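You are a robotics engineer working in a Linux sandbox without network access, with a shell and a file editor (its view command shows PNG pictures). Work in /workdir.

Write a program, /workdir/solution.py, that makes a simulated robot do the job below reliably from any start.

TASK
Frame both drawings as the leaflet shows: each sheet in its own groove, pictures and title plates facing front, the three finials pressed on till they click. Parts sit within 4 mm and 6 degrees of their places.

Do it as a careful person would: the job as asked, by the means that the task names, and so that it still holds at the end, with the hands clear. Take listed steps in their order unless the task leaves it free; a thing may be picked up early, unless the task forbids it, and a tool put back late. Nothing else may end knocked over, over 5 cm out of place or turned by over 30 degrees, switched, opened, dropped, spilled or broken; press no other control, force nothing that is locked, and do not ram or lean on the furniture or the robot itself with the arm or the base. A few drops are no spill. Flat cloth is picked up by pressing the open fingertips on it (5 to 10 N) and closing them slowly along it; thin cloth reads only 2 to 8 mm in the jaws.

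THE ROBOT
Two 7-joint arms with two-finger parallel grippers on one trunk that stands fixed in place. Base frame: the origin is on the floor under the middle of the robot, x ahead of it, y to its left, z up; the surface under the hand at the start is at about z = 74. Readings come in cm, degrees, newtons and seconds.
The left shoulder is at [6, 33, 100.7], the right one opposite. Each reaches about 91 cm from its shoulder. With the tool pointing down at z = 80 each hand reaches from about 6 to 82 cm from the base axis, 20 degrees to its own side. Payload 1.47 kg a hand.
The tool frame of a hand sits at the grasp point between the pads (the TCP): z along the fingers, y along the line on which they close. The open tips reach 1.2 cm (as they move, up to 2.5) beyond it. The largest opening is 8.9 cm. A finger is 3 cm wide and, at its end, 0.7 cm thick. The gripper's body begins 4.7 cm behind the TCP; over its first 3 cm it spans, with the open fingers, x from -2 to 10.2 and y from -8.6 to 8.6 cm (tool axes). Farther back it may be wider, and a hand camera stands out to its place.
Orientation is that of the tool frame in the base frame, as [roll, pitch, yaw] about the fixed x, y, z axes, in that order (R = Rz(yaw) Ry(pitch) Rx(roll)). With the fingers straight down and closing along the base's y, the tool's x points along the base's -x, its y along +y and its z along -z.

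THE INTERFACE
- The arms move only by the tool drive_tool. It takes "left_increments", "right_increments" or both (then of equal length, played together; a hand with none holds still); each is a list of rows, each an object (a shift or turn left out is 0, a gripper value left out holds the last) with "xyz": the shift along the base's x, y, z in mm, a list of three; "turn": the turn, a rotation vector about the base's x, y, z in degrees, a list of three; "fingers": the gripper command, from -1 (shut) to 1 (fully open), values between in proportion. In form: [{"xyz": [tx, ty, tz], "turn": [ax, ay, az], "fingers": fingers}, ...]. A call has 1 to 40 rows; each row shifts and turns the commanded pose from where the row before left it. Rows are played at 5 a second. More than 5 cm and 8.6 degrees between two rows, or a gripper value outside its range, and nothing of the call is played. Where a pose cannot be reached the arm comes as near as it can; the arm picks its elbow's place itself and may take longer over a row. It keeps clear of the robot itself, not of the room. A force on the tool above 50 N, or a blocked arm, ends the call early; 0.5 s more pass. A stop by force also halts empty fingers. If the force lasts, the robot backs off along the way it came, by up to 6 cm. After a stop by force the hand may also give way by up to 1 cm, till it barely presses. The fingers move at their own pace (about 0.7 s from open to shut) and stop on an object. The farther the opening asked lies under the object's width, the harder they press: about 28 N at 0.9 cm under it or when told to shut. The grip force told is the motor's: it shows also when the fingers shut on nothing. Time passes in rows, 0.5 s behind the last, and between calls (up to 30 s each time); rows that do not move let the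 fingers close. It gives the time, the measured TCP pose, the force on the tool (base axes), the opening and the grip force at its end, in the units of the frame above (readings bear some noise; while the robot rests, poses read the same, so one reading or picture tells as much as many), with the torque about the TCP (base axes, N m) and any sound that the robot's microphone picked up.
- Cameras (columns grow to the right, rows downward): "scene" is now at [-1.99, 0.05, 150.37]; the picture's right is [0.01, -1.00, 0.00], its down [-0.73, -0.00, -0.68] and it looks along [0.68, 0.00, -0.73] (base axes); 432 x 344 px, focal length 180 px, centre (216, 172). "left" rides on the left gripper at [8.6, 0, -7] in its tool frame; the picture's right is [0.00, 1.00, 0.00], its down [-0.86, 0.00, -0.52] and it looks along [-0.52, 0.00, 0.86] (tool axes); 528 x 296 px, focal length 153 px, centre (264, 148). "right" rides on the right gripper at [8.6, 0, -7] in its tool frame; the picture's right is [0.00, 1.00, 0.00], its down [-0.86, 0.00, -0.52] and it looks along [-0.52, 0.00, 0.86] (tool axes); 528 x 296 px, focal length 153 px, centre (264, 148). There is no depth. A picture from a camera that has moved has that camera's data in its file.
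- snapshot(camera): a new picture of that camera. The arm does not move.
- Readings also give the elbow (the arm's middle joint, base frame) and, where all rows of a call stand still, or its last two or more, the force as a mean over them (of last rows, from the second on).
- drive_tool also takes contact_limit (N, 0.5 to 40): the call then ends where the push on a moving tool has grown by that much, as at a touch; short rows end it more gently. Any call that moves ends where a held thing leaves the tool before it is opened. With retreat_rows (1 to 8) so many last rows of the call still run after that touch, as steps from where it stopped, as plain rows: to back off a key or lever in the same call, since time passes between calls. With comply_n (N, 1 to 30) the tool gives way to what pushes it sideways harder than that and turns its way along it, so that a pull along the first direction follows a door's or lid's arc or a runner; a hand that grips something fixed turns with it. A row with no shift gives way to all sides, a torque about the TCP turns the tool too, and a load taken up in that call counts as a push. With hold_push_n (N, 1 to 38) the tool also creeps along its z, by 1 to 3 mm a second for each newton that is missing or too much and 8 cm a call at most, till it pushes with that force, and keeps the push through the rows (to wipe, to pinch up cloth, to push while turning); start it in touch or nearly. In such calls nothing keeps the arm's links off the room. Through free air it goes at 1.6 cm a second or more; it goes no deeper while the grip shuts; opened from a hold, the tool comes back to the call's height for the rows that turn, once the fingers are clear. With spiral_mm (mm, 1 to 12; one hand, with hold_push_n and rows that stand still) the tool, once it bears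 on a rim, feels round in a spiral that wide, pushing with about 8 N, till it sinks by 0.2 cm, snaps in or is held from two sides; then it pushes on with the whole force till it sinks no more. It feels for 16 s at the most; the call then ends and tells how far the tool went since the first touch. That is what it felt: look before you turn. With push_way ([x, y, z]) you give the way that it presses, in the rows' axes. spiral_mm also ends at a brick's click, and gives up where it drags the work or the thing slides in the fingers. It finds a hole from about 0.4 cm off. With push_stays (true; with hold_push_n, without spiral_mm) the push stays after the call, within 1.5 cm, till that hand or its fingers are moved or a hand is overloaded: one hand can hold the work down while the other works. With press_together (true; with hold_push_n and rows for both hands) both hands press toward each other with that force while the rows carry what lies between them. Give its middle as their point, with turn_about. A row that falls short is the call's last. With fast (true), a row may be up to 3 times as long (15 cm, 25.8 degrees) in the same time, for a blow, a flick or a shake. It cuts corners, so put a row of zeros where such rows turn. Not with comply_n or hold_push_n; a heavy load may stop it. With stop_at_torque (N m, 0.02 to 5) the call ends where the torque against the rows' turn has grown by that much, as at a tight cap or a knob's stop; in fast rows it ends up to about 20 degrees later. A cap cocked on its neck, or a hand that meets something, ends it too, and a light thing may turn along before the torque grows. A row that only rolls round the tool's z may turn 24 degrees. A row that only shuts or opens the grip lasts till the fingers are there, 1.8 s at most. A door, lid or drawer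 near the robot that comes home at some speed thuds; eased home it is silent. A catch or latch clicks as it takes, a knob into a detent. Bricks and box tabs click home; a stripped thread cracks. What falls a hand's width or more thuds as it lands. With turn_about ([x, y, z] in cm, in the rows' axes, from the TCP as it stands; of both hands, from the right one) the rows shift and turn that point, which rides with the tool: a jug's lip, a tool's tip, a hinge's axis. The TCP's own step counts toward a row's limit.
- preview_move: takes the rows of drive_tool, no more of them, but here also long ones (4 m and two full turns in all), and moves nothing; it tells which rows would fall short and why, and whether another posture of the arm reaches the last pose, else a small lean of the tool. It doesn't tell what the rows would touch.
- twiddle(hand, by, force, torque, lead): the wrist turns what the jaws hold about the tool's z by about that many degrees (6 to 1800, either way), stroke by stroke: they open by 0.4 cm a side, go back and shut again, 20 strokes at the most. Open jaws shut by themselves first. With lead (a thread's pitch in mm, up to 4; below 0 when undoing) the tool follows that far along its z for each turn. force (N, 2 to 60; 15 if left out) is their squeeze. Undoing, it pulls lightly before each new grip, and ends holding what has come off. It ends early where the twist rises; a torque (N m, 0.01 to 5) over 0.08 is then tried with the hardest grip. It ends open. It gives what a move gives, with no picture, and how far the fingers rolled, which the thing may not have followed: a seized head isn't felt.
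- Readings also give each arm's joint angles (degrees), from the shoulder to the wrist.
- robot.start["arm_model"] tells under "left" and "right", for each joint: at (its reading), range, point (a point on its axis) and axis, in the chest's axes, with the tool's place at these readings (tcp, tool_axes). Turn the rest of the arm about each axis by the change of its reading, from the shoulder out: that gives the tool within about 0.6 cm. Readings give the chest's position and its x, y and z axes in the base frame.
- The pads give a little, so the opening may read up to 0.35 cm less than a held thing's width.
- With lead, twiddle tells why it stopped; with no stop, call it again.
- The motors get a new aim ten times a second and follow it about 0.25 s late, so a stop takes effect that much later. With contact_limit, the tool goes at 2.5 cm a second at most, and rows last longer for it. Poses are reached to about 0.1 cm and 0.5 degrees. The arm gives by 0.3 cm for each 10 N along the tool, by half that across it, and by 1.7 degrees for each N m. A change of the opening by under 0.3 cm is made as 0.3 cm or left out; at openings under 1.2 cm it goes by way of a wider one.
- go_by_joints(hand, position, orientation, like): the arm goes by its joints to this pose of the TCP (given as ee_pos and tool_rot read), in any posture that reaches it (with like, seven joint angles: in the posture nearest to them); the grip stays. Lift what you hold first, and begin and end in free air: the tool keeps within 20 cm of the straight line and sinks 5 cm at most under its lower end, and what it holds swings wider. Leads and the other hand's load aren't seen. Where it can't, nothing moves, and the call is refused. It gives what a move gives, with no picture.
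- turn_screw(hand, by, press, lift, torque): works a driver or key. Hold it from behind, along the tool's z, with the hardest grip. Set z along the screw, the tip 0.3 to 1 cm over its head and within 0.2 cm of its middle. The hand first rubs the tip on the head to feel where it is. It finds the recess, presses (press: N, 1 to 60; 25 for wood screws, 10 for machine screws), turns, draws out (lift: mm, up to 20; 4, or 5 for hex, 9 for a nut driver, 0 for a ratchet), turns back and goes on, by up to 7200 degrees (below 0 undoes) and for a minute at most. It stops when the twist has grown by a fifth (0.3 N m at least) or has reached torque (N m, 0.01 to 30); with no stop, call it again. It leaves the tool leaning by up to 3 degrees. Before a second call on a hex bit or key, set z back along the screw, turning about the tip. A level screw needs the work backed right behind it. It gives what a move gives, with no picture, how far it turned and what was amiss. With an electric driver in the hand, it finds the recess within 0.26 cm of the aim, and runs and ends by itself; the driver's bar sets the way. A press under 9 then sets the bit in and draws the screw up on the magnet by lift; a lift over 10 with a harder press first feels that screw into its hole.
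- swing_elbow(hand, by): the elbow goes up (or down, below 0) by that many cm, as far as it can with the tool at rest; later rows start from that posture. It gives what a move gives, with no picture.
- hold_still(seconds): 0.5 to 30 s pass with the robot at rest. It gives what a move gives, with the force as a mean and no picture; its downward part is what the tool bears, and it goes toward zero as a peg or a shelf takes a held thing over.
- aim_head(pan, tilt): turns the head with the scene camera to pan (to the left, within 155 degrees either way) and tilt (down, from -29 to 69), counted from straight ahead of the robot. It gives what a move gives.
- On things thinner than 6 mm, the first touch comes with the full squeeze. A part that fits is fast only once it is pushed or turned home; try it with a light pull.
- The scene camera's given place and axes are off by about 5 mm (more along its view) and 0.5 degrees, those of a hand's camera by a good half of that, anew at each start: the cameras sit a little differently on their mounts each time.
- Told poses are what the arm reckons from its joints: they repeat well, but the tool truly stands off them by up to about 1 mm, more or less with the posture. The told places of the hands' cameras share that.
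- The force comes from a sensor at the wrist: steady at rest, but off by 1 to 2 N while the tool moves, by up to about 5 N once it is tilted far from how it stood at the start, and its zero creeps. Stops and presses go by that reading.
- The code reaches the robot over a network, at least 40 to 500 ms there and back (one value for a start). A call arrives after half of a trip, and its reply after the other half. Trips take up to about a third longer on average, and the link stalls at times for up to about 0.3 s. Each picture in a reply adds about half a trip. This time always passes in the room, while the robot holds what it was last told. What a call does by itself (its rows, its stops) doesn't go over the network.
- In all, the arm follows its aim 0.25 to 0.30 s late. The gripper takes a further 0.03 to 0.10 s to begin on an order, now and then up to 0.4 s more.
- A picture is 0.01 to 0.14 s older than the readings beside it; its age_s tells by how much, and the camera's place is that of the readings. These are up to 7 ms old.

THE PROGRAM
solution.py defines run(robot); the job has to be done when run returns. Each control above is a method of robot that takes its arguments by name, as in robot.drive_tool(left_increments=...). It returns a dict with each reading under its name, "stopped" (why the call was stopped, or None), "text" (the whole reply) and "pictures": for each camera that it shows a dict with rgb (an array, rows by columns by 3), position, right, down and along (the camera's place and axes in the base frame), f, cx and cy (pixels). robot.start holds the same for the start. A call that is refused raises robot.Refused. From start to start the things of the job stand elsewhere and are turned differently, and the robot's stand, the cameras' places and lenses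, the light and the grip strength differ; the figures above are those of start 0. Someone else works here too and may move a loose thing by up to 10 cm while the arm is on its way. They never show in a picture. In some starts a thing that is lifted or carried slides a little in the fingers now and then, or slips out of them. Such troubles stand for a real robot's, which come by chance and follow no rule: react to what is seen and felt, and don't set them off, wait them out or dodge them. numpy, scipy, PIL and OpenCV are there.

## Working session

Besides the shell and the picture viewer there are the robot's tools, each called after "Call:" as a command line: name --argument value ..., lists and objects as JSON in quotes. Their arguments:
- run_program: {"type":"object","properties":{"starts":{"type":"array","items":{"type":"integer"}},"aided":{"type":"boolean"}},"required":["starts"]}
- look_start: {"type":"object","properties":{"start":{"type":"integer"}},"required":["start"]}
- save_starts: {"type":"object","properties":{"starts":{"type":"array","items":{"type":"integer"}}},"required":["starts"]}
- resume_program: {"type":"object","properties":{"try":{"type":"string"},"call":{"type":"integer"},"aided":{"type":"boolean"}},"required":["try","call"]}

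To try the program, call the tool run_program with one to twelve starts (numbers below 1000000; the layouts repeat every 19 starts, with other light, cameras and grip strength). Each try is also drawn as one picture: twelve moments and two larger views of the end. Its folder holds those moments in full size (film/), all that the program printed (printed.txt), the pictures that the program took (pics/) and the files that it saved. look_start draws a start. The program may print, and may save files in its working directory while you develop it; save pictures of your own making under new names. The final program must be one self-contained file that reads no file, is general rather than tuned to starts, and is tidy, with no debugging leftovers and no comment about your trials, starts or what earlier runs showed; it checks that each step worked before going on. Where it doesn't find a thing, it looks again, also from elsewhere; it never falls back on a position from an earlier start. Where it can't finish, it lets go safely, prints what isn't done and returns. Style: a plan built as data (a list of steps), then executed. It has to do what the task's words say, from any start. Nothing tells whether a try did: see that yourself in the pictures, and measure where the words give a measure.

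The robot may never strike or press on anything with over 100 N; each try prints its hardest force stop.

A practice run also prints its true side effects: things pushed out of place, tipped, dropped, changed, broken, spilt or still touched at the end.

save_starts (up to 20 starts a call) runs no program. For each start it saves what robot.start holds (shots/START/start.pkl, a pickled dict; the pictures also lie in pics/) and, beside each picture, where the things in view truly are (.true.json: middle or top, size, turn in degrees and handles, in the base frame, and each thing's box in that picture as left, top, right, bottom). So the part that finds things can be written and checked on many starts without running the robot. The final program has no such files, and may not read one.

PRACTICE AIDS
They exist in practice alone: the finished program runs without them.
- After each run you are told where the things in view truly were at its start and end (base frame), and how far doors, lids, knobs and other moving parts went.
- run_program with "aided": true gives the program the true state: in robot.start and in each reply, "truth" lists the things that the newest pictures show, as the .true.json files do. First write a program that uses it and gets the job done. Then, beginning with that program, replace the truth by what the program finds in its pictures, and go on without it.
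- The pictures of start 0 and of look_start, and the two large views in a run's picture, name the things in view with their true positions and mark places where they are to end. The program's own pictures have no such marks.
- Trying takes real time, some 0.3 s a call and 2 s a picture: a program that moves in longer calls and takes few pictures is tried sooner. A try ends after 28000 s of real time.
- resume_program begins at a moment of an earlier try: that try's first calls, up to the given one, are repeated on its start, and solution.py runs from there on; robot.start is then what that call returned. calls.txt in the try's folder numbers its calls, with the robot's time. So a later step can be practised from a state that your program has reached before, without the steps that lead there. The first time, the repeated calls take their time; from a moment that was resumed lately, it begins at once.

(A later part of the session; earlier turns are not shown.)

```bash
cd /workdir && cat src/f_parts.py src/g_shop.py src/h_motion.py
```

```text
# ---------------------------------------------------------------------------- the parts of the frame

Hold = namedtuple("Hold", "tool width opening cost")

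# alike: turns of the shape that change nothing
# rests: the ways in which it can stand or lie; stops: the ways in which it may be put down to be taken anew
# mouth: its height over its seat as it first enters; inside: the height under which it is safely in
# play: how far it may be off in x and y as it enters; wobble, slew: how far it may lean and be turned in its rack
Kind = namedtuple("Kind", "name shape alike rests stops holds mouth inside play wobble slew", defaults=[0.4, 0.15])


def holds(points, closings, angles, bites, straight=-Z):
    """All ways to take a shape, as tool poses in its frame, each with what speaks against it.

    A point is (place, cost), a closing (axis, width, opening, cost) and a bite (how far the tips
    go past the point, how far the point lies off the middle of the pads, cost).
    """
    result = []
    for (point, a), (axis, width, opening, b), angle, (past, off, c), side in itertools.product(
            points, closings, angles, bites, (1, -1)):
        way = apply(spin(axis, angle), straight)
        tool = frame(point, way, np.cross(side * axis, way)) @ shift(-off, 0, past - tip_reach(width))
        result.append(Hold(tool, width, opening, a + b + c))
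    return sorted(result, key=lambda hold: hold.cost)


def both_ways(*values):
    return sorted({sign * value for value in values for sign in (1, -1)})


def all_round(*rests):
    return [spin(Z, yaw) @ rest for rest in rests for yaw in range(0, 360, 45)]


HALF_TURN = spin(Z, 180)
CORNER_BITES = [(0.75, off, 4) for off in both_ways(0.75)] + [(0.55, off, 7) for off in both_ways(0.95)]
POST_HOLDS = holds([(z * Z, cost) for z, cost in ((11.2, 0), (9.5, 4), (6.8, 8), (4.0, 12), (1.5, 16), (0.6, 20))],
                   [(Y, 3.0, 5.2, 0), (X, 2.2, 4.4, 6), (Y, 3.0, 3.9, 8), (X, 2.2, 3.1, 14)],
                   both_ways(0, 30, 45, 60, 90, 120), [(2.0, 0, 0), (0.8, 0, 3), (0.1, 0, 9)] + CORNER_BITES)
POST_RESTS = [SAME, spin(X, 90), spin(Y, 90)]
FLAT_RESTS = [spin(X, 90), SAME, spin(Y, 90)]
SHEET_CLOSINGS = [(Y, SHEET_THICKNESS, 2.2, 0), (Y, SHEET_THICKNESS, 1.4, 8), (Y, SHEET_THICKNESS, 4.4, 10)]
SHEET_BITES = [(2.5, 0, 0), (0.9, 0, 12)]
SHEET_HOLDS = holds([(SHEET_HEIGHT * Z, 0)], SHEET_CLOSINGS, both_ways(0, 15), [(3.0, 0, 0), (0.9, 0, 14), (0.5, 0, 28)])
SHEET_HOLDS += holds([(0 * Z, 10)], SHEET_CLOSINGS, (150, 180, 210), SHEET_BITES)
for flank in (1, -1):
    SHEET_HOLDS += (holds([((5.2 * flank, 0, 13.5), 20)], SHEET_CLOSINGS, flank * np.array([0, 40, 90]), [(3.2, 0, 0), (2.0, 0, 6)])
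                    + holds([((5.4 * flank, 0, 6.75), 10)], SHEET_CLOSINGS, flank * np.array([60, 90, 120]), SHEET_BITES)
                    + holds([((5.2 * flank, 0, 0), 20)], SHEET_CLOSINGS, flank * np.array([90, 140, 180]), [(2.5, 0, 0)]))
SHEET_HOLDS.sort(key=lambda hold: hold.cost)
SHEET_STOPS = all_round(*[spin(X, -55) @ spin(Y, angle) for angle in (0, 90, 180, 270)])
PLATE_ENDS = [(X, 5.6, 7.0, 0), (X, 5.6, 6.4, 8)]
PLATE_HOLDS = (holds([(0.9 * Z, 0)], PLATE_ENDS, both_ways(0, 16, 22, 30, 40),
                     [(past, off, cost) for past, cost in ((0.55, 0), (0.4, 3)) for off in both_ways(0, 0.5)])
               + holds([(1.3 * Z, 20)], PLATE_ENDS, both_ways(30, 38, 45, 55), [(0, off, 0) for off in both_ways(1.5)])
               + holds([(-0.5 * Z, 20)], PLATE_ENDS, both_ways(125, 135, 142, 150), [(0, off, 0) for off in both_ways(1.5)])
               + holds([(0.4 * Z, 10)], PLATE_ENDS, both_ways(60, 90, 120, 135, 150), [(0, off, 0) for off in both_ways(0, 1.2, 1.5)])
               + holds([((x, 0, 0.4), 30) for x in both_ways(0, 2)], [(Z, 2.8, 4.2, 0)], range(0, 360, 45),
                       [(0, off, 0) for off in both_ways(0, 1.5)], X))
PLATE_HOLDS.sort(key=lambda hold: hold.cost)
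FINIAL_HOLDS = holds([(2.14 * Z, 0)], [(Y, 1.9, 3.7, 0), (Y, 1.9, 2.8, 8)], both_ways(0, 30, 45, 60, 90),
                     [(1.7, 0, 0), (0.7, 0, 3)] + CORNER_BITES)
RAIL_HOLDS = holds([((x, 0, 0.6), abs(x) * 3) for x in both_ways(0, 4)], [(Y, 3.2, 5.2, 0), (Y, 3.2, 4.2, 8)],
                   both_ways(0, 20), [(1.15, 0, 0), (0.35, 0, 12)])


def post_kind(name, alike):
    return Kind(name, POST, alike, POST_RESTS, all_round(spin(Y, 90), spin(Y, -90), spin(X, 90)), POST_HOLDS, 1.5, 0.95, (0.15, 0.15))


def sheet_kind(name, shape, alike):
    return Kind(name, shape, alike, FLAT_RESTS, SHEET_STOPS, SHEET_HOLDS, POST_HEIGHT, 9.0, (0.2, 0.14))


def plate_kind(colour):
    return Kind("plate", title_plate(colour), [SAME], FLAT_RESTS, all_round(spin(X, -90), SAME), PLATE_HOLDS, 1.0, 0.65, (0.13, 0.11), 3.0, 0.8)


END_POST, MIDDLE_POST = post_kind("end post", [SAME]), post_kind("middle post", [SAME, HALF_TURN])
BACKING, PANE = sheet_kind("backing", sheet("board"), [SAME]), sheet_kind("pane", sheet("glass"), [SAME])
POT, LEAF = sheet_kind("drawing", sheet("cream"), [SAME]), sheet_kind("drawing", sheet("blue"), [SAME])
MOUNT = sheet_kind("mount", window_mount(), [SAME])
TOP_RAIL = Kind("rail", RAIL, [SAME, HALF_TURN], [SAME, spin(X, 90)], all_round(SAME)[:4], RAIL_HOLDS,
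                PIN_HEIGHT, 1.3, (0.12, 0.12))
KNOB = Kind("finial", FINIAL, [spin(Z, a) for a in range(0, 360, 15)], [SAME, spin(Y, 85)],
            [SAME] + all_round(spin(Y, 85)), FINIAL_HOLDS, PIN_HEIGHT - RAIL_THICKNESS, 0.55, (0.12, 0.12))
SIGNS = {"left": 1, "right": -1}


class Part(Body):
    """A part with its home in the rack of one side and its seat on the plinth."""

    def __init__(self, name, kind, side, home, seat):
        super().__init__(name, kind.shape)
        self.kind, self.side, self.home, self.seat = kind, side, home, seat
        self.last_seen = self.gripped = self.doubt = self.carry = self.picture = None
        self.folds, self.slide = np.empty((0, 3)), 0.0
        self.strayed = self.put_off = False

    @property
    def held(self):
        return isinstance(self.carrier, Hand)

    @property
    def faced(self):
        """Whether it can be seen which is its front."""
        return self.picture is not None or self.kind.name == "plate"

    def take_up(self, carry, place, doubt):
        """Notes that it is gripped, with how far its place in the fingers may be off sideways and in its turn."""
        self.strayed, self.folds, self.slide = self.carrier is None, self.folds[:0], 0.0
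        self.carrier, self.carry, self.place, self.gripped, self.doubt = carry.hand, carry, place, place, doubt

    def lose(self):
        self.last_seen, self.place, self.carrier = self.pose, None, None


def ways_up(part, at):
    """The poses that a sheet may be taken to have; a plain one has no top."""
    return [at] if part.kind.name == "drawing" else [at, at @ shift(z=SHEET_HEIGHT) @ spin(Y, 180)]


def parts():
    """The kit, by name. In the racks all parts face the robot; the plinth's -x end is its left end."""
    kit = []

    def add(name, kind, side, home, seat, turn=0):
        home = shift(home[0], SIGNS[side] * home[1], home[2]) @ spin(Z, turn - 90)
        kit.append(Part(name, kind, side, home, pose(seat) @ spin(Z, turn)))

    top = POST_HEIGHT + RAIL_THICKNESS
    for side, sign in SIGNS.items():
        add(f"{side} post", END_POST, side, (2, -4, 0), (-sign * POST_PITCH, POST_LINE, 0), 90 - 90 * sign)
        add(f"{side} finial", KNOB, side, (-5, -4, 0), (-sign * POST_PITCH, POST_LINE, top))
        add(f"{side} title plate", plate_kind("gold" if sign > 0 else "silver"), side, (-10.5, -4, 0.2),
            (-sign * POST_PITCH / 2, PLATE_LINE, 0))
        for groove, kind in enumerate((BACKING, POT if sign > 0 else LEAF, MOUNT, PANE)):
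            add(f"{side} {kind.name}", kind, side, (SHEET_SLOTS[kind.name], 6, -1.4),
                (-sign * POST_PITCH / 2, POST_LINE + (1.5 - groove) * GROOVE_PITCH, 0))
    add("middle post", MIDDLE_POST, "left", (2, -9.8, 0), (0, POST_LINE, 0))
    add("middle finial", KNOB, "left", (-5, -9.8, 0), (0, POST_LINE, top))
    kit.append(Part("top rail", TOP_RAIL, "right", shift(0, 9.9, 0.8), shift(0, POST_LINE, POST_HEIGHT)))
    return {part.name: part for part in kit}


# ---------------------------------------------------------------------------- the workplace

RACK_TOP, PLINTH_TOP = TABLE + 1.8, TABLE + 2.4
FURNITURE = [Placed(Shape(("table", box(200, 200, -10, 0))), shift(TABLE_FRONT + 100, 0, TABLE)),
             Placed(Shape(("wall", box(20, 200, 0, 100))), shift(TABLE_BACK + 18, 0, TABLE))]


class Shop:
    """The robot and all that is known of the things around it."""

    def __init__(self, robot):
        self.link = Link(robot)
        self.hands = {side: Hand(self.link, side) for side in SIGNS}
        self.cameras = {name: Camera(name) for name in ("scene", *SIGNS)}
        self.plinth, self.leaflet = Body("plinth", PLINTH), Body("leaflet", LEAFLET)
        self.racks = {side: Body(f"{side} rack", rack(sign)) for side, sign in SIGNS.items()}
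        self.parts, self.cloth = parts(), []

    @property
    def stands(self):
        return [*self.racks.values(), self.plinth]

    @property
    def midline(self):
        """The y of the line between the racks, which is the middle of the workplace."""
        return np.mean([body.pose[1, 3] for body in self.racks.values() if body.known] or 0)

    def things(self, *but):
        return [body.placed for body in (*self.stands, self.leaflet, *self.parts.values()) if body.known and body not in but]

    def carried_by(self, body):
        return [part for part in self.parts.values() if part.carrier is body]

    def other_hand(self, hand):
        return next(other for other in self.hands.values() if other is not hand)

    def obstacles(self, hand, *but):
        """What a hand has to keep clear of. The other hand is parked while it moves."""
        other = self.other_hand(hand)
        return Obstacles(self.things(*but) + FURNITURE + [Placed(gripper(FULL_OPENING), other.park)] + limbs(other.chain, other.rest))

    def hands_for(self, place):
        """Both hands, the one on the side of the place first."""
        return sorted(self.hands.values(), key=lambda hand: hand.sign * (self.midline - place[1]))

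    def look(self, name):
        picture = self.link.robot.snapshot(camera=name)["pictures"][name]
        screens = [Placed(gripper(round(hand.opening, 1)), hand.pose) for hand in self.hands.values()]
        screens += [arm for hand in self.hands.values() if hand.side != name for arm in limbs(hand.chain, hand.joints)]
        view = View(self.cameras[name], picture, screens)
        if view.camera.white is None:
            view.balance()
        return view

    def ground(self, spots):
        """The spots, each at the height of the table or of the rack or plinth that stands there."""
        spots = np.array(spots, float)
        spots[:, 2] = TABLE
        for body in self.stands:
            if body.known:
                spots[body.shape.distance(apply(inverse(body.pose), spots + Z)) < 0, 2] = body.pose[2, 3]
        return spots

    def spots(self, pitch, about=None, within=None):
        """A grid over the table, or over the part of it near a place."""
        spots = corners(np.arange(TABLE_FRONT, TABLE_BACK, pitch), np.arange(-TABLE_SIDE, TABLE_SIDE, pitch), [TABLE])
        if about is not None:
            spots = spots[np.linalg.norm(spots[:, :2] - about[:2], axis=1) < within]
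        return self.ground(spots)


# ---------------------------------------------------------------------------- getting about

CEILING, ROOM, SLIDE = 116.0, 1.8, 2.4
HAND_CAMERA = pose((8.6, 0, -7)) @ spin(Y, -31) @ spin(Z, 90)


def crossings(start, goal):
    """Lists of poses that lead to the goal: turning the short way, and with a whole turn more either way."""
    yield [goal]
    for whole in sorted((-360, 360), key=lambda turn: turn * between(start, goal)[1][2]):
        shares = np.linspace(0, 1, 7)[1:]
        yield [pose(at[:3, 3], (spin(Z, whole * share) @ at)[:3, :3]) for share in shares for at in [blend(start, goal, share)]]


def routes(shop, hand, goal, opening):
    """Paths that rise, cross clear of everything and come down to the goal, each with the joints at its end."""
    load = shop.carried_by(hand)
    obstacles = shop.obstacles(hand, *load)
    fingers = gripper(round(max(opening, hand.opening), 1))

    def clear(tool):
        return obstacles.gap(fingers, tool) > ROOM and all(
            obstacles.gap(part.shape, moved(tool @ part.place, -sag * Z)) > 0.5 * ROOM for part in load for sag in (0, SLIDE))

    start, reach = hand.aim, hand.chain.within_reach
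    for leap, which in itertools.product((40, 90), range(3)):
        for height in np.arange(min(start[2, 3], goal[2, 3]), CEILING, 2.0):
            top, end = (at_height(at, max(at[2, 3], height)) for at in (start, goal))
            across = [reach(at) for at in [top] + stations(top, *list(crossings(top, end))[which])]
            if all(map(clear, across[::-1])):
                path = [reach(at) for at in stations(start, top)] + across[1:]
                path += [reach(at) for at in stations(end, goal)[:-1]] + [goal]
                joints = hand.chain.follow(path, hand.joints, leap)
                if joints is not None:
                    yield path, joints
                    break


def best_route(shop, hand, goal, opening=None, onward=()):
    """The first route that ends in a posture from which the way leads on through other poses, or None."""
    for path, joints in routes(shop, hand, goal, opening or 0.0):
        if hand.chain.follow(map(hand.chain.within_reach, stations(goal, *onward)), joints) is not None and hand.gets_along(path):
            return path
    return None


def travel(shop, hand, goal, opening=None, onward=()):
    """Goes to a pose in free air, by way of the park where the arm's posture does not lead there."""
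    park(shop, shop.other_hand(hand))
    path = best_route(shop, hand, goal, opening, onward)
    if path is None:
        park(shop, hand)
        path = best_route(shop, hand, goal, opening, onward) or best_route(shop, hand, goal, opening)
    if path is None:
        raise Trouble(f"the {hand.side} hand finds no way to {np.round(goal[:3, 3])}")
    if hand.move(*path, opening=opening, rest=1):
        raise Trouble(f"the {hand.side} hand was stopped on its way")
    way, turn = apart(hand.pose, goal)
    if way > 0.6 or turn > 2.5:
        hand.aim = hand.pose
        raise Trouble(f"the {hand.side} hand fell short of {np.round(goal[:3, 3])}")


def way_out(tool):
    """The steepest direction in the plane of the pads."""
    return unit(Z - tool[2, 1] * tool[:3, 1])


def above(shop, hand, tool, opening, way=Z):
    """The lowest pose over a tool pose at which the gripper has room all round."""
    obstacles = shop.obstacles(hand, *shop.carried_by(hand))
    rise = next((z for z in np.arange(3.0, 20.0) if obstacles.gap(gripper(opening), moved(tool, z * way)) > ROOM + 0.2), 20.0)
    return hand.chain.within_reach(moved(tool, rise * way))


def park(shop, hand):
    """Takes a hand out of the way and sets its posture right again."""
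    if apart(hand.aim, hand.park)[0] > 1:
        top = at_height(hand.aim, hand.park[2, 3])
        plain = [*map(hand.chain.within_reach, stations(hand.aim, top)), pose(hand.park[:3, 3], top[:3, :3])]
        if hand.move(*(best_route(shop, hand, hand.park) or plain)) or hand.pose[2, 3] < hand.park[2, 3] - 9:
            raise Trouble(f"the {hand.side} hand does not get out of the way")
    if np.abs(hand.joints - hand.rest).max() > 20 or apart(hand.pose, hand.aim)[0] > 1:
        hand.swing_home()


def postures(hand, tool, obstacles):
    """The joint angles in which an arm comes to a pose from its park, turning one way round or the other."""
    for way in itertools.islice(crossings(hand.park, moved(tool, 10 * Z)), 2):
        path = [*map(hand.chain.within_reach, stations(hand.park, *way, pace=12, sweep=24)), tool]
        joints = hand.chain.follow(path, hand.rest, leap=70)
        if joints is not None and (lean(tool) < 25 or min(obstacles.gap(*arm) for arm in limbs(hand.chain, joints)[1:]) > 0):
            yield joints


def discomfort(hand, tool, obstacles):
    """What speaks against the posture that a pose needs; infinite where the arm does not get there."""
    efforts = []
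    for joints in postures(hand, tool, obstacles):
        efforts.append(strain(joints))
        if abs(joints[6]) < 150:
            break
    return min(efforts, default=np.inf)


def viewpoint(shop, hand, part, used, distance):
    """A tool pose from which the hand's camera sees a part well, and otherwise than from the used ones."""
    obstacles, others = shop.obstacles(hand), shop.things(part)
    points, choices = apply(part.pose, part.shape.filling), []
    for side, tilt, farther in itertools.product(range(0, 360, 30), (25, 0, -15), (0, 4, 9, 15)):
        tool = pointing_down((0, 0, 0), side, tilt)
        eye = tool @ HAND_CAMERA
        tool = moved(tool, part.middle - eye[:3, 3] - (distance + farther) * eye[:3, 2])
        if obstacles.gap(gripper(FULL_OPENING), tool) > ROOM + 0.2:
            eye = tool @ HAND_CAMERA
            again = max([eye[:3, 2] @ (at @ HAND_CAMERA)[:3, 2] for at in used], default=0.0)
            cost = 40 * screened(eye[:3, 3], points, others).mean() + 0.8 * farther + 50 * max(again - 0.6, 0)
            cost += 12 * part.faced * max(0.55 - eye[:3, 2] @ part.pose[:3, 1], 0)
            choices.append((cost + 0.02 * apart(hand.aim, tool)[1], tool))
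    best = (np.inf, None)
    for cost, tool in sorted(choices, key=lambda choice: choice[0]):
        if cost > best[0]:
            break
        best = min(best, (cost + discomfort(hand, tool, obstacles), tool), key=lambda choice: choice[0])
    return best[1]


Grasp = namedtuple("Grasp", "cost tool")
Carry = namedtuple("Carry", "cost hand hold take leave stopover", defaults=[False])
RISES = (0.0, 1.5, 3.0, 5.0, 8.0, 12.0)
MOST_LEAN = 62


class Stance:
    """A part at one pose, and how well a hand can hold it there.

    It may be let go `slack` above that pose, and has to be held just so from `mouth` above it.
    """

    def __init__(self, shop, hand, part, at, slack=0.0, mouth=0.0):
        self.hand, self.part, self.at, self.mouth, self.grasps = hand, part, at, mouth, {}
        self.obstacles, self.itself = shop.obstacles(hand, part), Obstacles([Placed(part.shape, at)])
        self.floors = np.linspace(0, slack, 12 if slack else 1)

    def tools(self, hold):
        return [tool for turn in self.part.kind.alike for tool in [self.at @ turn @ hold.tool] if lean(tool) < MOST_LEAN]

    def gap(self, hold, tool):
        return min(self.obstacles.gap(gripper(opening), tool) for opening in (hold.opening, hold.width))

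    def objections(self, hold, tool):
        """The cost of leaning, of turning the hand, of a grip that has failed and of cloth between the fingers."""
        pinched = np.abs(apply(inverse(tool), self.part.folds) - 0.7 * Z) < (1.7, hold.opening / 2 + 0.4, 2.1)
        return (0.25 * lean(tool) + 0.03 * apart(tool, self.hand.aim)[1] + self.part.failures(self.hand, tool)
                + 8 * np.sqrt(pinched.all(axis=1).sum()))

    def grasp(self, hold):
        """The best turn of a hold, with its cost."""
        key = (hold.tool.tobytes(), hold.opening)
        if key in self.grasps:
            return self.grasps[key]
        best = Grasp(np.inf, None)
        for cost, tool in sorted(((self.objections(hold, tool), tool) for tool in self.tools(hold)), key=lambda pair: pair[0]):
            floor = next((z for z in self.floors if self.gap(hold, moved(tool, z * Z)) > 0.12), None) if cost < best.cost else None
            way = way_out(tool)
            if floor is None or min(self.itself.gap(gripper(hold.opening), moved(tool, z * way)) for z in RISES) < 0.05:
                continue
            gap = min(self.gap(hold, moved(tool, floor * Z + z * way)) for z in RISES[1:])
            if gap > 0.12:
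                cost += 20 * max(0.6 - gap, 0) + 15 * floor / (self.floors[-1] + 0.5)
                cost += max(discomfort(self.hand, moved(tool, z * Z), self.obstacles) for z in {floor, max(floor, self.mouth)})
                best = min(best, Grasp(cost, tool), key=lambda grasp: grasp.cost)
        return self.grasps.setdefault(key, best)


def plan_carry(start, target, limit=np.inf):
    """The best way, cheaper than the limit, to carry a part from one stance to another; or None."""
    best = None
    for hold in start.part.kind.holds:
        if hold.cost < limit and target.tools(hold) and hold.cost + start.grasp(hold).cost < limit:
            cost = hold.cost + start.grasp(hold).cost + target.grasp(hold).cost
            if cost < limit:
                best, limit = Carry(cost, start.hand, hold, start.grasp(hold).tool, target.grasp(hold).tool), cost
    return best
```

```bash
cd /workdir && cat src/j_plinth.py src/k_fit.py
```

```text
# ---------------------------------------------------------------------------- sliding things over the table

class Floor:
    """The room that a body has when it is slid about. A state is the place of its middle and how far it has turned."""

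    ORIGIN, FINE, CELL = np.array([0.0, -80.0]), 4, np.array([1.5, 1.5, 10.0])

    def __init__(self, shop, body, others=()):
        self.start, self.middle = body.pose, body.middle[:2]
        free = np.zeros((160 * self.FINE, 100 * self.FINE), np.uint8)
        cv2.rectangle(free, *self.cells([(TABLE_FRONT, shop.midline - SAFE_SIDE), (TABLE_BACK + 1, TABLE_SIDE)]).tolist(), 1, -1)
        for shape, at in [*shop.things(body), *others]:
            cv2.fillConvexPoly(free, cv2.convexHull(self.cells(apply(at, shape.corners)[:, :2])), 0)
        self.map = (cv2.distanceTransform(free, cv2.DIST_L2, 5) - cv2.distanceTransform(1 - free, cv2.DIST_L2, 5)) / self.FINE
        outline = apply(body.pose, body.shape.corners)[:, :2] - self.middle
        outline = outline[ConvexHull(outline).vertices] @ (1, 1j)
        self.outline = np.concatenate([np.linspace(a, b, 1 + int(abs(b - a) / 1.5)) for a, b in zip(outline, np.roll(outline, 1))])
        self.units = np.array([1, 1, np.radians(body.shape.radius / 2)])

    def cells(self, points):
        return np.round((points - self.ORIGIN) * self.FINE).astype(np.int32).clip(0, (100 * self.FINE - 1, 160 * self.FINE - 1))

    def room(self, states):
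        points = (states[..., :2] @ (1, 1j))[..., None] + np.exp(1j * np.radians(states[..., 2:])) * self.outline
        cells = self.cells(np.stack([points.real, points.imag], axis=-1))
        return self.map[cells[..., 1], cells[..., 0]].min(axis=-1)

    def pose(self, state):
        return shift(*state[:2]) @ spin(Z, state[2]) @ shift(*-self.middle) @ self.start

    def state(self, at):
        change = at @ inverse(self.start)
        return np.r_[apply(change, np.r_[self.middle, 0])[:2], bearing(change[:3, 0])]

    def courses(self, goals):
        """For each state that can be reached, cheapest first: its cost and the poses on the way to it."""
        home = np.r_[self.middle, 0]
        low = np.r_[((15, -TABLE_SIDE) - self.middle) // self.CELL[:2], -27].astype(int)
        steps = np.moveaxis(np.indices((48, int(2 * TABLE_SIDE / self.CELL[1]) + 2, 55)), 0, -1)
        states = home + (steps + low) * self.CELL
        rooms = np.array([self.room(layer) for layer in states])
        least = min(self.room(home) - 0.5, 0.3)
        tolls = np.where(rooms > least, 1 + 3 * (2 - rooms).clip(0) ** 2, np.inf).ravel()
        nodes = np.arange(rooms.size).reshape(rooms.shape)
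        pairs = [(np.delete(nodes, -1, axis).ravel(), np.delete(nodes, 0, axis).ravel()) for axis in range(3)]
        costs = np.concatenate([(tolls[a] + tolls[b]) / 2 * size for (a, b), size in zip(pairs, self.CELL * self.units)])
        graph = sparse.csr_matrix((costs, np.concatenate(pairs, axis=1)), shape=(rooms.size,) * 2)
        totals, before = dijkstra(graph, directed=False, indices=nodes[tuple(-low)], return_predecessors=True)
        goals = [goal + (0, 0, whole) for goal in goals for whole in (-360, 0, 360) if abs(goal[2] + whole) < 270]
        ends = [nodes[tuple((np.round((goal - home) / self.CELL).astype(int) - low).clip(0, np.array(nodes.shape) - 1))] for goal in goals]
        for node, goal in sorted(zip(ends, goals), key=lambda pair: totals[pair[0]]):
            if np.isfinite(totals[node]):
                chain = [node]
                while before[chain[-1]] >= 0:
                    chain.append(before[chain[-1]])
                yield totals[node], self.straightened(np.vstack([states.reshape(-1, 3)[chain[::-1]], goal]))

    def straightened(self, states):
        rooms, first, poses = self.room(states), 0, [self.start]
        while first < len(states) - 1:
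            for last in range(len(states) - 1, first, -1):
                line = np.linspace(states[first], states[last], 2 + int(np.linalg.norm((states[last] - states[first]) * self.units)))
                if self.room(line).mean() > min(rooms[first:last + 1].mean(), 2.0) - 0.3 and (
                        self.room(line).min() > min(rooms[first:last + 1].min(), 1.5) - 0.2):
                    break
            poses += map(self.pose, line[1:])
            first = last
        return poses


Shove = namedtuple("Shove", "cost hand hold course", defaults=[None] * 3)


def best_shove(shop, body, course, holds, limit=np.inf):
    """The hand and the hold by which a body is slid the farthest along a course in comfort."""
    best = Shove(limit)
    marks = sorted({*range(0, len(course), 3), len(course) - 1})
    for hand in shop.hands.values():
        obstacles, standing = shop.obstacles(hand, body), Obstacles(shop.things(body, *shop.stands))
        for hold in sorted(holds, key=lambda hold: hold.cost):
            tools, fingers = [at @ hold.tool for at in course], gripper(hold.opening)
            cost = hold.cost + 0.01 * np.dot(apart(tools[0], hand.park), (10, 1)) + 2 * body.failures(hand, tools[0])
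            if cost > best.cost or min(obstacles.gap(fingers, moved(tools[0], z * Z)) for z in (0.5, 3, 6)) < 0.4:
                continue
            cost += 15 * max(1.2 - standing.gap(fingers, tools[0]), 0)
            for joints in postures(hand, tools[0], obstacles):
                worst = strain(joints)
                for mark in marks[1:]:
                    joints = hand.chain.follow([tools[mark]], joints)
                    if joints is None or obstacles.gap(fingers, moved(tools[mark], 0.5 * Z)) < 0.4 or cost + worst > best.cost:
                        break
                    worst = max(worst, strain(joints))
                    total = cost + worst + (10 + 40 * (1 - mark / marks[-1]) if mark < marks[-1] else 0)
                    best = min(best, Shove(total, hand, hold, course[:mark + 1]), key=lambda shove: shove.cost)
    return best


def socket_holds():
    """Ways to pinch the plinth between its front and a socket, with the corner of one fingertip in the socket."""
    result = []
    for socket, tilt, side in itertools.product((0, -1, 1), (30, -30), (1, -1)):
        way = apply(spin(Y, tilt), -Z)
        corner = (socket * POST_PITCH - 0.32 * np.sign(way[0]), -2.08, -0.42)
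        tool = frame(corner, way, side * X)
        result.append(Hold(tool @ shift(1.5 * np.sign(tool[2, 0]), 0, -tip_reach(6.2)), 5.05, 6.2, 8 * abs(socket) + 2 * (tool[2, 0] < 0)))
    return result


def shove_plinth(shop, hand, hold, course):
    plinth = shop.plinth
    travel(shop, hand, above(shop, hand, course[0] @ hold.tool, hold.opening), hold.opening, [at @ hold.tool for at in course[::4]])
    anchor(shop, plinth, shop.look(hand.side), apply(course[0] @ hold.tool, 2 * Z))
    error = inverse(course[0]) @ levelled(plinth.pose, PLINTH_TOP)
    tools = [at @ blend(error, SAME, min(i / 6, 1)) @ hold.tool for i, at in enumerate(course)]
    hand.move(moved(tools[0], 1.0 * Z))
    hand.move(tools[0], pace=0.25, contact_limit=3)
    gripped = hand.pose[2, 3] < tools[0][2, 3] + 0.2
    if gripped:
        hand.fingers(0)
        gripped = abs(hand.opening - hold.width) < 0.4
        if gripped:
            with contextlib.suppress(Slipped):
                hand.move(*tools[1:], pace=0.4, contact_limit=25)
            plinth.put(levelled(hand.pose @ inverse(hold.tool), PLINTH_TOP))
        hand.fingers(hold.opening)
    hand.nudge(7 * Z, rest=1)
    if not gripped:
        raise Trouble("the plinth could not be gripped")
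    anchor(shop, plinth, shop.look(hand.side), plinth.middle)


def bring_plinth(shop):
    """Slides the plinth to where both hands work well, with its front to the robot."""
    nearest = min(body.middle[0] for body in shop.racks.values())
    place = shift(np.clip(nearest - 10, 48, 54), shop.midline, PLINTH_TOP) @ spin(Z, -90)
    for _ in range(8):
        shop.plinth.put(levelled(shop.plinth.pose, PLINTH_TOP))
        way, turn = apart(shop.plinth.pose, place)
        if way < 3.5 and turn < 8 and abs(shop.plinth.pose[1, 3] - place[1, 3]) < 1.5:
            return
        floor = Floor(shop, shop.plinth)
        _, course = next(floor.courses([floor.state(moved(place, x * X)) for x in (0, -1.5, -3)]), (None, None))
        shove = course and best_shove(shop, shop.plinth, course, socket_holds())
        if not shove or shove.hand is None:
            raise Trouble("the plinth is hemmed in")
        shove_plinth(shop, *shove[1:])
    raise Trouble("the plinth does not come to its place")


# ---------------------------------------------------------------------------- taking and fitting parts

AWKWARD, HEAVIEST = 60, 3.0


def whereabouts(shop, part):
    """The places where a lost part may be, likeliest first, each with what carries it there. Looks about as needed."""
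    spot, home = part.last_seen[:3, 3], home_of(shop, part)
    hand = shop.hands_for(spot)[0]
    park(shop, hand)
    views = [shop.look("scene")] + overview(shop, hand, spot)
    seen = hunt(shop, part, views, spot, 26)
    if seen.merit > 0.55:
        yield seen.pose, None
    near = np.linalg.norm(home[:2, 3] - spot[:2]) < 12
    if near and len(part.shunned) < 2 and seen.merit < 0.75 and presence(shop, part, views[1:], home) > 0.5:
        yield home, shop.racks[part.side]
    if 0.4 < seen.merit <= 0.55:
        yield seen.pose, None
    for hand in shop.hands_for(spot):
        views += [view for x in (45, 68) for view in overview(shop, hand, (x, 28 * hand.sign), (0, 90))]
        seen = hunt(shop, part, views)
        if seen.merit > 0.4:
            yield seen.pose, None


def locate(shop, part):
    """Makes sure of where a part is before it is reached for."""
    if part.known and (part.carrier is not None or inspect(shop, part)):
        return
    if part.known:
        part.lose()
    for at, carrier in whereabouts(shop, part):
        part.put(at if carrier else right_way_round(shop, part, [], at, part.last_seen), carrier)
        if carrier or inspect(shop, part):
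            return
        part.place = None
    raise Blocked(f"the {part.name} is not to be found")


def seat_stance(shop, hand, part):
    return Stance(shop, hand, part, seat_of(shop, part), 0.6 * part.kind.inside, part.kind.mouth + 0.4)


def best_carry(shop, part):
    """The best way to the seat: with the hand on the part's side, or with the other one where that is awkward."""
    best = None
    for extra, hand in zip((0, 12), shop.hands_for(part.middle)):
        limit = np.inf if best is None else best.cost - extra
        if limit > 18:
            carry = plan_carry(Stance(shop, hand, part, part.pose), seat_stance(shop, hand, part), limit)
            best = best if carry is None else carry._replace(cost=carry.cost + extra)
    return best


def free_place(shop, part, hand, turn):
    """A pose in which a part, turned so, rests on the table near a hand and clear of all else; or None."""
    others, at = Obstacles(shop.things(part)), turn @ pose(-part.shape.middle)
    at = moved(at, (TABLE - underside(part.shape, at)) * Z)
    spots = [moved(at, (x, y * hand.sign, 0)) for x, y in ((38, 32), (36, 42), (36, 24), (46, 46), (32, 14))]
    return next((spot for spot in spots if others.gap(part.shape, spot) > 3.5), None)


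def stops(shop, hand, part):
    """The ways to put a part down, each with what speaks against it; the last is to keep it turned as it is."""
    for cost, turn in [(0, turn) for turn in part.kind.stops] + [(25, pose(axes=part.pose[:3, :3]))]:
        place = free_place(shop, part, hand, turn)
        if place is not None:
            yield cost, Stance(shop, hand, part, place, 1.2)


def stopover(shop, part, limit):
    """A carry to a place on the table from which the part goes to its seat at less than this cost in all; or None.
    As a last resort it only brings the part into the open."""
    for hand in shop.hands_for(part.middle):
        start, seat, best = Stance(shop, hand, part, part.pose), seat_stance(shop, hand, part), None
        for cost, stop in stops(shop, hand, part):
            first = plan_carry(start, stop, limit - cost)
            if first:
                second = plan_carry(Stance(shop, hand, part, stop.at), seat, min(limit - first.cost, AWKWARD))
                cost += first.cost + (second.cost if second else 2 * AWKWARD)
                if cost < limit:
                    best, limit = first._replace(stopover=True), cost - 8
        if best is not None:
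            return best
    return None


def choose_carry(shop, part):
    """The way to the seat or, where that is awkward, to a place where the part lies better; or None."""
    carry = best_carry(shop, part)
    if carry is None or carry.cost > AWKWARD:
        carry = stopover(shop, part, np.inf if carry is None else carry.cost) or carry
    return carry


def confirm(shop, part, view):
    """Corrects a part's place by a view from just above it. Raises if it is no longer there."""
    if part.carrier is not None:
        anchor(shop, part.carrier, view, part.middle)
        there = presence(shop, part, [view], part.pose) > 0.3
    else:
        fit = fit_edges([(part.shape, SAME)], part.pose, [0.12, 0.12, 0.05, 0.3, 0.3, 1.0], [view], shop.things(part), pose(part.middle))
        overlap = Evidence([view], part.shape.colours[0], shop.things(part)).overlap(Placed(part.shape, fit.pose))
        there = fit.length < 3 or fit.share * max(overlap, 0.35 * COLOURS[part.shape.colours[0]].faint) > 0.15
        part.put(fit.pose)
    if not there:
        part.lose()
        raise Trouble(f"the {part.name} is not where it was")


def take(shop, part, carry):
    """Grips a part and lifts it out."""
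    hand, hold = carry.hand, carry.hold
    grip, way = inverse(part.pose) @ carry.take, way_out(carry.take)
    part.shunned.append((hand, carry.take))
    travel(shop, hand, above(shop, hand, carry.take, hold.opening, way), hold.opening, [at_height(carry.leave, carry.take[2, 3] + 10)])
    confirm(shop, part, shop.look(hand.side))
    goal = part.pose @ grip
    hover = moved(goal, (between(goal, hand.aim)[0] @ way - 1.2) * way)
    hand.move(*map(hand.chain.within_reach, stations(hand.aim, hover, pace=1.0)), rest=1)
    unladen = hand.force
    descent = [*map(hand.chain.within_reach, stations(hand.aim, goal, pace=0.5)[:-1]), goal]
    hand.move(*map(hand.corrected, descent), contact_limit=5)
    if hand.pose[2, 3] < goal[2, 3] + 0.35:
        if part.shape.flat and abs(part.pose[2, 1]) > 0.95:
            hand.nudge(-0.8 * Z, pace=0.12, contact_limit=1.5)
            hand.move(hand.aim @ shift(z=tip_reach(hold.opening) - tip_reach(hold.width)))
        missed = untwist(inverse(hand.pose) @ goal) * (1, 0, 1, 0, 1, 0)
        hand.fingers(0)
        if abs(hand.opening - hold.width) < min(0.4, 0.6 * hold.width):
            doubt = (0.07, part.kind.wobble) if part.carrier is not None else (0.12, max(part.kind.wobble, 1.0))
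            part.take_up(carry, twist(missed) @ inverse(grip), doubt)
            hand.nudge(2.0 * way, pace=0.7)
            if hand.force[2] > unladen[2] - HEAVIEST:
                return
            hand.nudge(-2.0 * way, pace=0.4, contact_limit=10)
        hand.fingers(hold.opening)
    part.lose()
    hand.move(above(shop, hand, goal, hold.opening, way))
    raise Trouble(f"the {part.name} could not be gripped")


def check_grip(hand, part):
    if hand.opening < 0.12:
        raise Slipped(f"the {hand.side} hand lost the {part.name}")


def measure(shop, hand, part):
    """Looks at the frame and at how the part sits in the fingers; tells whether it is the right way round."""
    check_grip(hand, part)
    mouth = apply(seat_of(shop, part), (part.kind.mouth + part.shape.low[2]) * Z)
    views = [shop.look(hand.side)]
    anchor(shop, shop.plinth, views[0], mouth)
    if part.shape.radius > 8 and part.kind is not TOP_RAIL:
        scene = shop.look("scene")
        fit = refit(shop, shop.plinth, [scene], shop.plinth.pose, [0.15, 0.15, 0.15, 0.02, 0.02, 0.02], pose(mouth))
        if fit.share > 0.5:
            scene.camera.offset = inverse(scene.told) @ shop.plinth.pose @ inverse(fit.pose) @ scene.pose
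            views.append(scene)
    others, pieces = shop.things(part), [(part.shape, SAME)]
    spread = [part.doubt[0], 0.02, 0.15, 0.1, part.doubt[1], part.kind.slew]
    fits = [(fit_edges(pieces, moved(hand.pose @ part.gripped, -slide * Z), spread, views, others, hand.pose), slide)
            for slide in np.arange(0, 3, 0.4)]
    wariness = fits[0][0].length * 0.035
    fit, slide = max(fits, key=lambda pair: pair[0].support - 0.35 * pair[0].length
                     - wariness * (abs(pair[1] - part.slide) + 1.5 * (pair[1] != part.slide)))
    if fit.share > 0.3:
        part.put(fit.pose, hand)
        part.slide = slide
    if part.strayed and part.faced:
        part.put(right_way_round(shop, part, views, part.pose, part.pose), hand)
    return apart(part.place, part.gripped)[1] < 90


def aim_over_seat(shop, hand, part, height, offset=(0, 0)):
    """The pose to tell the hand so that its part stands this high over the seat."""
    seat = seat_of(shop, part)
    target = min((seat @ turn for turn in part.kind.alike), key=lambda at: apart(at, part.pose)[1])
    return hand.corrected(moved(target, seat[:3, :3] @ (*offset, height)) @ inverse(part.place))


def height_over_seat(shop, part):
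    return (inverse(seat_of(shop, part)) @ part.pose)[2, 3]


def lowest_height(shop, hand, part):
    """How near to its seat the part can be brought before the fingers meet something."""
    obstacles = shop.obstacles(hand, part)
    return next((z for z in np.arange(-0.8, part.kind.mouth, 0.1)
                 if obstacles.gap(gripper(round(hand.opening, 1)), aim_over_seat(shop, hand, part, z)) > 0.1), part.kind.mouth)


def hover_over_seat(shop, hand, part):
    """Where the hand holds its part to look at it and at its seat. The rail is held in front, or it would hide the pins."""
    carry = part.carry
    leave = min(seat_stance(shop, hand, part).tools(carry.hold), key=lambda tool: apart(tool, carry.leave)[1], default=carry.leave)
    aside = -4.5 * shop.plinth.pose[:3, 1] * (part.kind is TOP_RAIL)
    return above(shop, hand, moved(leave, aside + (part.kind.mouth + SLIDE - 2.0) * Z), carry.hold.opening)


def insert(shop, hand, part):
    """Lowers the held part into its seat; where it meets a rim, tries beside that spot."""
    kind = part.kind
    if kind is TOP_RAIL:
        hand.move(aim_over_seat(shop, hand, part, height_over_seat(shop, part)))
    hand.move(aim_over_seat(shop, hand, part, kind.mouth + 1.0), pace=1.0, contact_limit=5)
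    for count in range(24):
        if count % 6 == 0:
            hand.move(rest=1)
            measure(shop, hand, part)
        offset = 0.6 * np.sqrt(count) * heading(137.5 * count)[:2] * kind.play
        floor = lowest_height(shop, hand, part)
        hand.move(aim_over_seat(shop, hand, part, kind.mouth + 0.35, offset), pace=1.0, rest=1)
        first = max(floor, kind.mouth - 1.2)
        met = hand.move(aim_over_seat(shop, hand, part, first, offset), pace=0.2, contact_limit=3.5)
        if not met and first > floor:
            hand.nudge((floor - first) * Z, pace=0.5 if first - floor > 2 else 0.2, contact_limit=6)
        check_grip(hand, part)
        if height_over_seat(shop, part) < kind.inside:
            return
        hand.nudge((kind.mouth + 0.5 - height_over_seat(shop, part)) * Z, pace=1.0)
    raise Trouble(f"the {part.name} does not go in")


def let_go(hand, opening):
    hand.fingers(opening)
    hand.nudge(1.5 * way_out(hand.aim), pace=0.7)


def withdraw(shop, hand, opening):
    hand.move(above(shop, hand, hand.aim, opening, way_out(hand.aim)), rest=1)


def set_down(shop, hand, part, goal):
    """Lowers the held part onto the table, with the hand near the given pose."""
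    opening = part.carry.hold.opening
    travel(shop, hand, above(shop, hand, moved(goal, 1.5 * Z), opening))
    hand.move(hand.corrected(moved(goal, -0.5 * Z)), pace=0.25, contact_limit=3)
    check_grip(hand, part)
    part.put(goal @ part.place)
    let_go(hand, opening)
    withdraw(shop, hand, opening)


def put_aside(shop, hand, part):
    """Puts the held part down in the way that suits the grip best."""
    hold, best = part.carry.hold._replace(tool=inverse(part.place)), Grasp(np.inf, None)
    for cost, stop in stops(shop, hand, part):
        grasp = stop.grasp(hold)
        if cost + grasp.cost <= best.cost:
            best = Grasp(cost + grasp.cost, stop.at @ hold.tool if grasp.tool is None else grasp.tool)
    if best.tool is None:
        raise Trouble(f"there is no room to put the {part.name} down")
    set_down(shop, hand, part, best.tool)


def check_seated(shop, hand, part):
    view = shop.look(hand.side)
    anchor(shop, shop.plinth, view, part.middle)
    if presence(shop, part, [view], part.pose) < 0.3:
        part.lose()
        raise Trouble(f"the {part.name} is not in its place")


def deliver(shop, hand, part):
    """Takes the held part to its seat, or to the place where it is to be taken anew."""
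    part.shunned.clear()
    if part.carry.stopover:
        set_down(shop, hand, part, part.carry.leave)
        return
    travel(shop, hand, hover_over_seat(shop, hand, part))
    if not measure(shop, hand, part):
        put_aside(shop, hand, part)
        return
    insert(shop, hand, part)
    part.place, part.carrier = part.seat, shop.plinth
    let_go(hand, part.carry.hold.opening)
    check_seated(shop, hand, part)
    withdraw(shop, hand, part.carry.hold.opening)


def fit_part(shop, name):
    """Takes a part from where it is and puts it into its seat."""
    part = shop.parts[name]
    for _ in range(7):
        if not part.held:
            locate(shop, part)
            if part.carrier is shop.plinth:
                return
            carry = choose_carry(shop, part)
            if carry is not None:
                take(shop, part, carry)
            elif part.carrier is None and (part.shape.flat or part.put_off):
                recover(shop, part)
            else:
                part.put_off = True
                raise Blocked(f"the {name} cannot be taken as it lies")
        if part.held:
            deliver(shop, part.carrier, part)
    if part.carrier is not shop.plinth:
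        raise Trouble(f"the {name} does not come to lie well")


def press_finial(shop, name):
    """Presses a finial down with the shut fingertips till it clicks."""
    fit_part(shop, name)
    part = shop.parts[name]
    top = apply(part.pose, FINIAL.high[2] * Z)
    hand = shop.hands_for(top + 3 * SIGNS[part.side] * Y)[0]
    touch = pointing_down(top + tip_reach(0) * Z, bearing(top - hand.chain.points[0]))
    travel(shop, hand, above(shop, hand, touch, 3.0), 3.0)
    check_seated(shop, hand, part)
    touch = pose(apply(part.pose, FINIAL.high[2] * Z) + tip_reach(0) * Z, touch[:3, :3])
    hand.move(moved(touch, 1.2 * Z), opening=0.0, rest=3)
    free = hand.force
    shop.link.heard("snap")
    hand.move(moved(touch, -0.6 * Z), pace=0.2, contact_limit=3)
    start, clicked = hand.pose, False
    for _ in range(16):
        clicked, push = shop.link.heard("snap"), (hand.force - free)[2]
        if clicked or push > 46.5 or hand.pose[2, 3] < touch[2, 3] - 1.5:
            break
        drift = (start[:3, 3] - hand.pose[:3, 3]) * (1, 1, 0)
        hand.nudge(drift - np.clip((48 - push) * 0.04, 0.1, 0.4) * Z, pace=0.12, rest=1)
    hand.move(moved(start, 0.5 * Z), pace=0.7)
    hand.move(above(shop, hand, start, 0.0))
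    if not clicked:
        raise Trouble(f"the {name} did not click")
```

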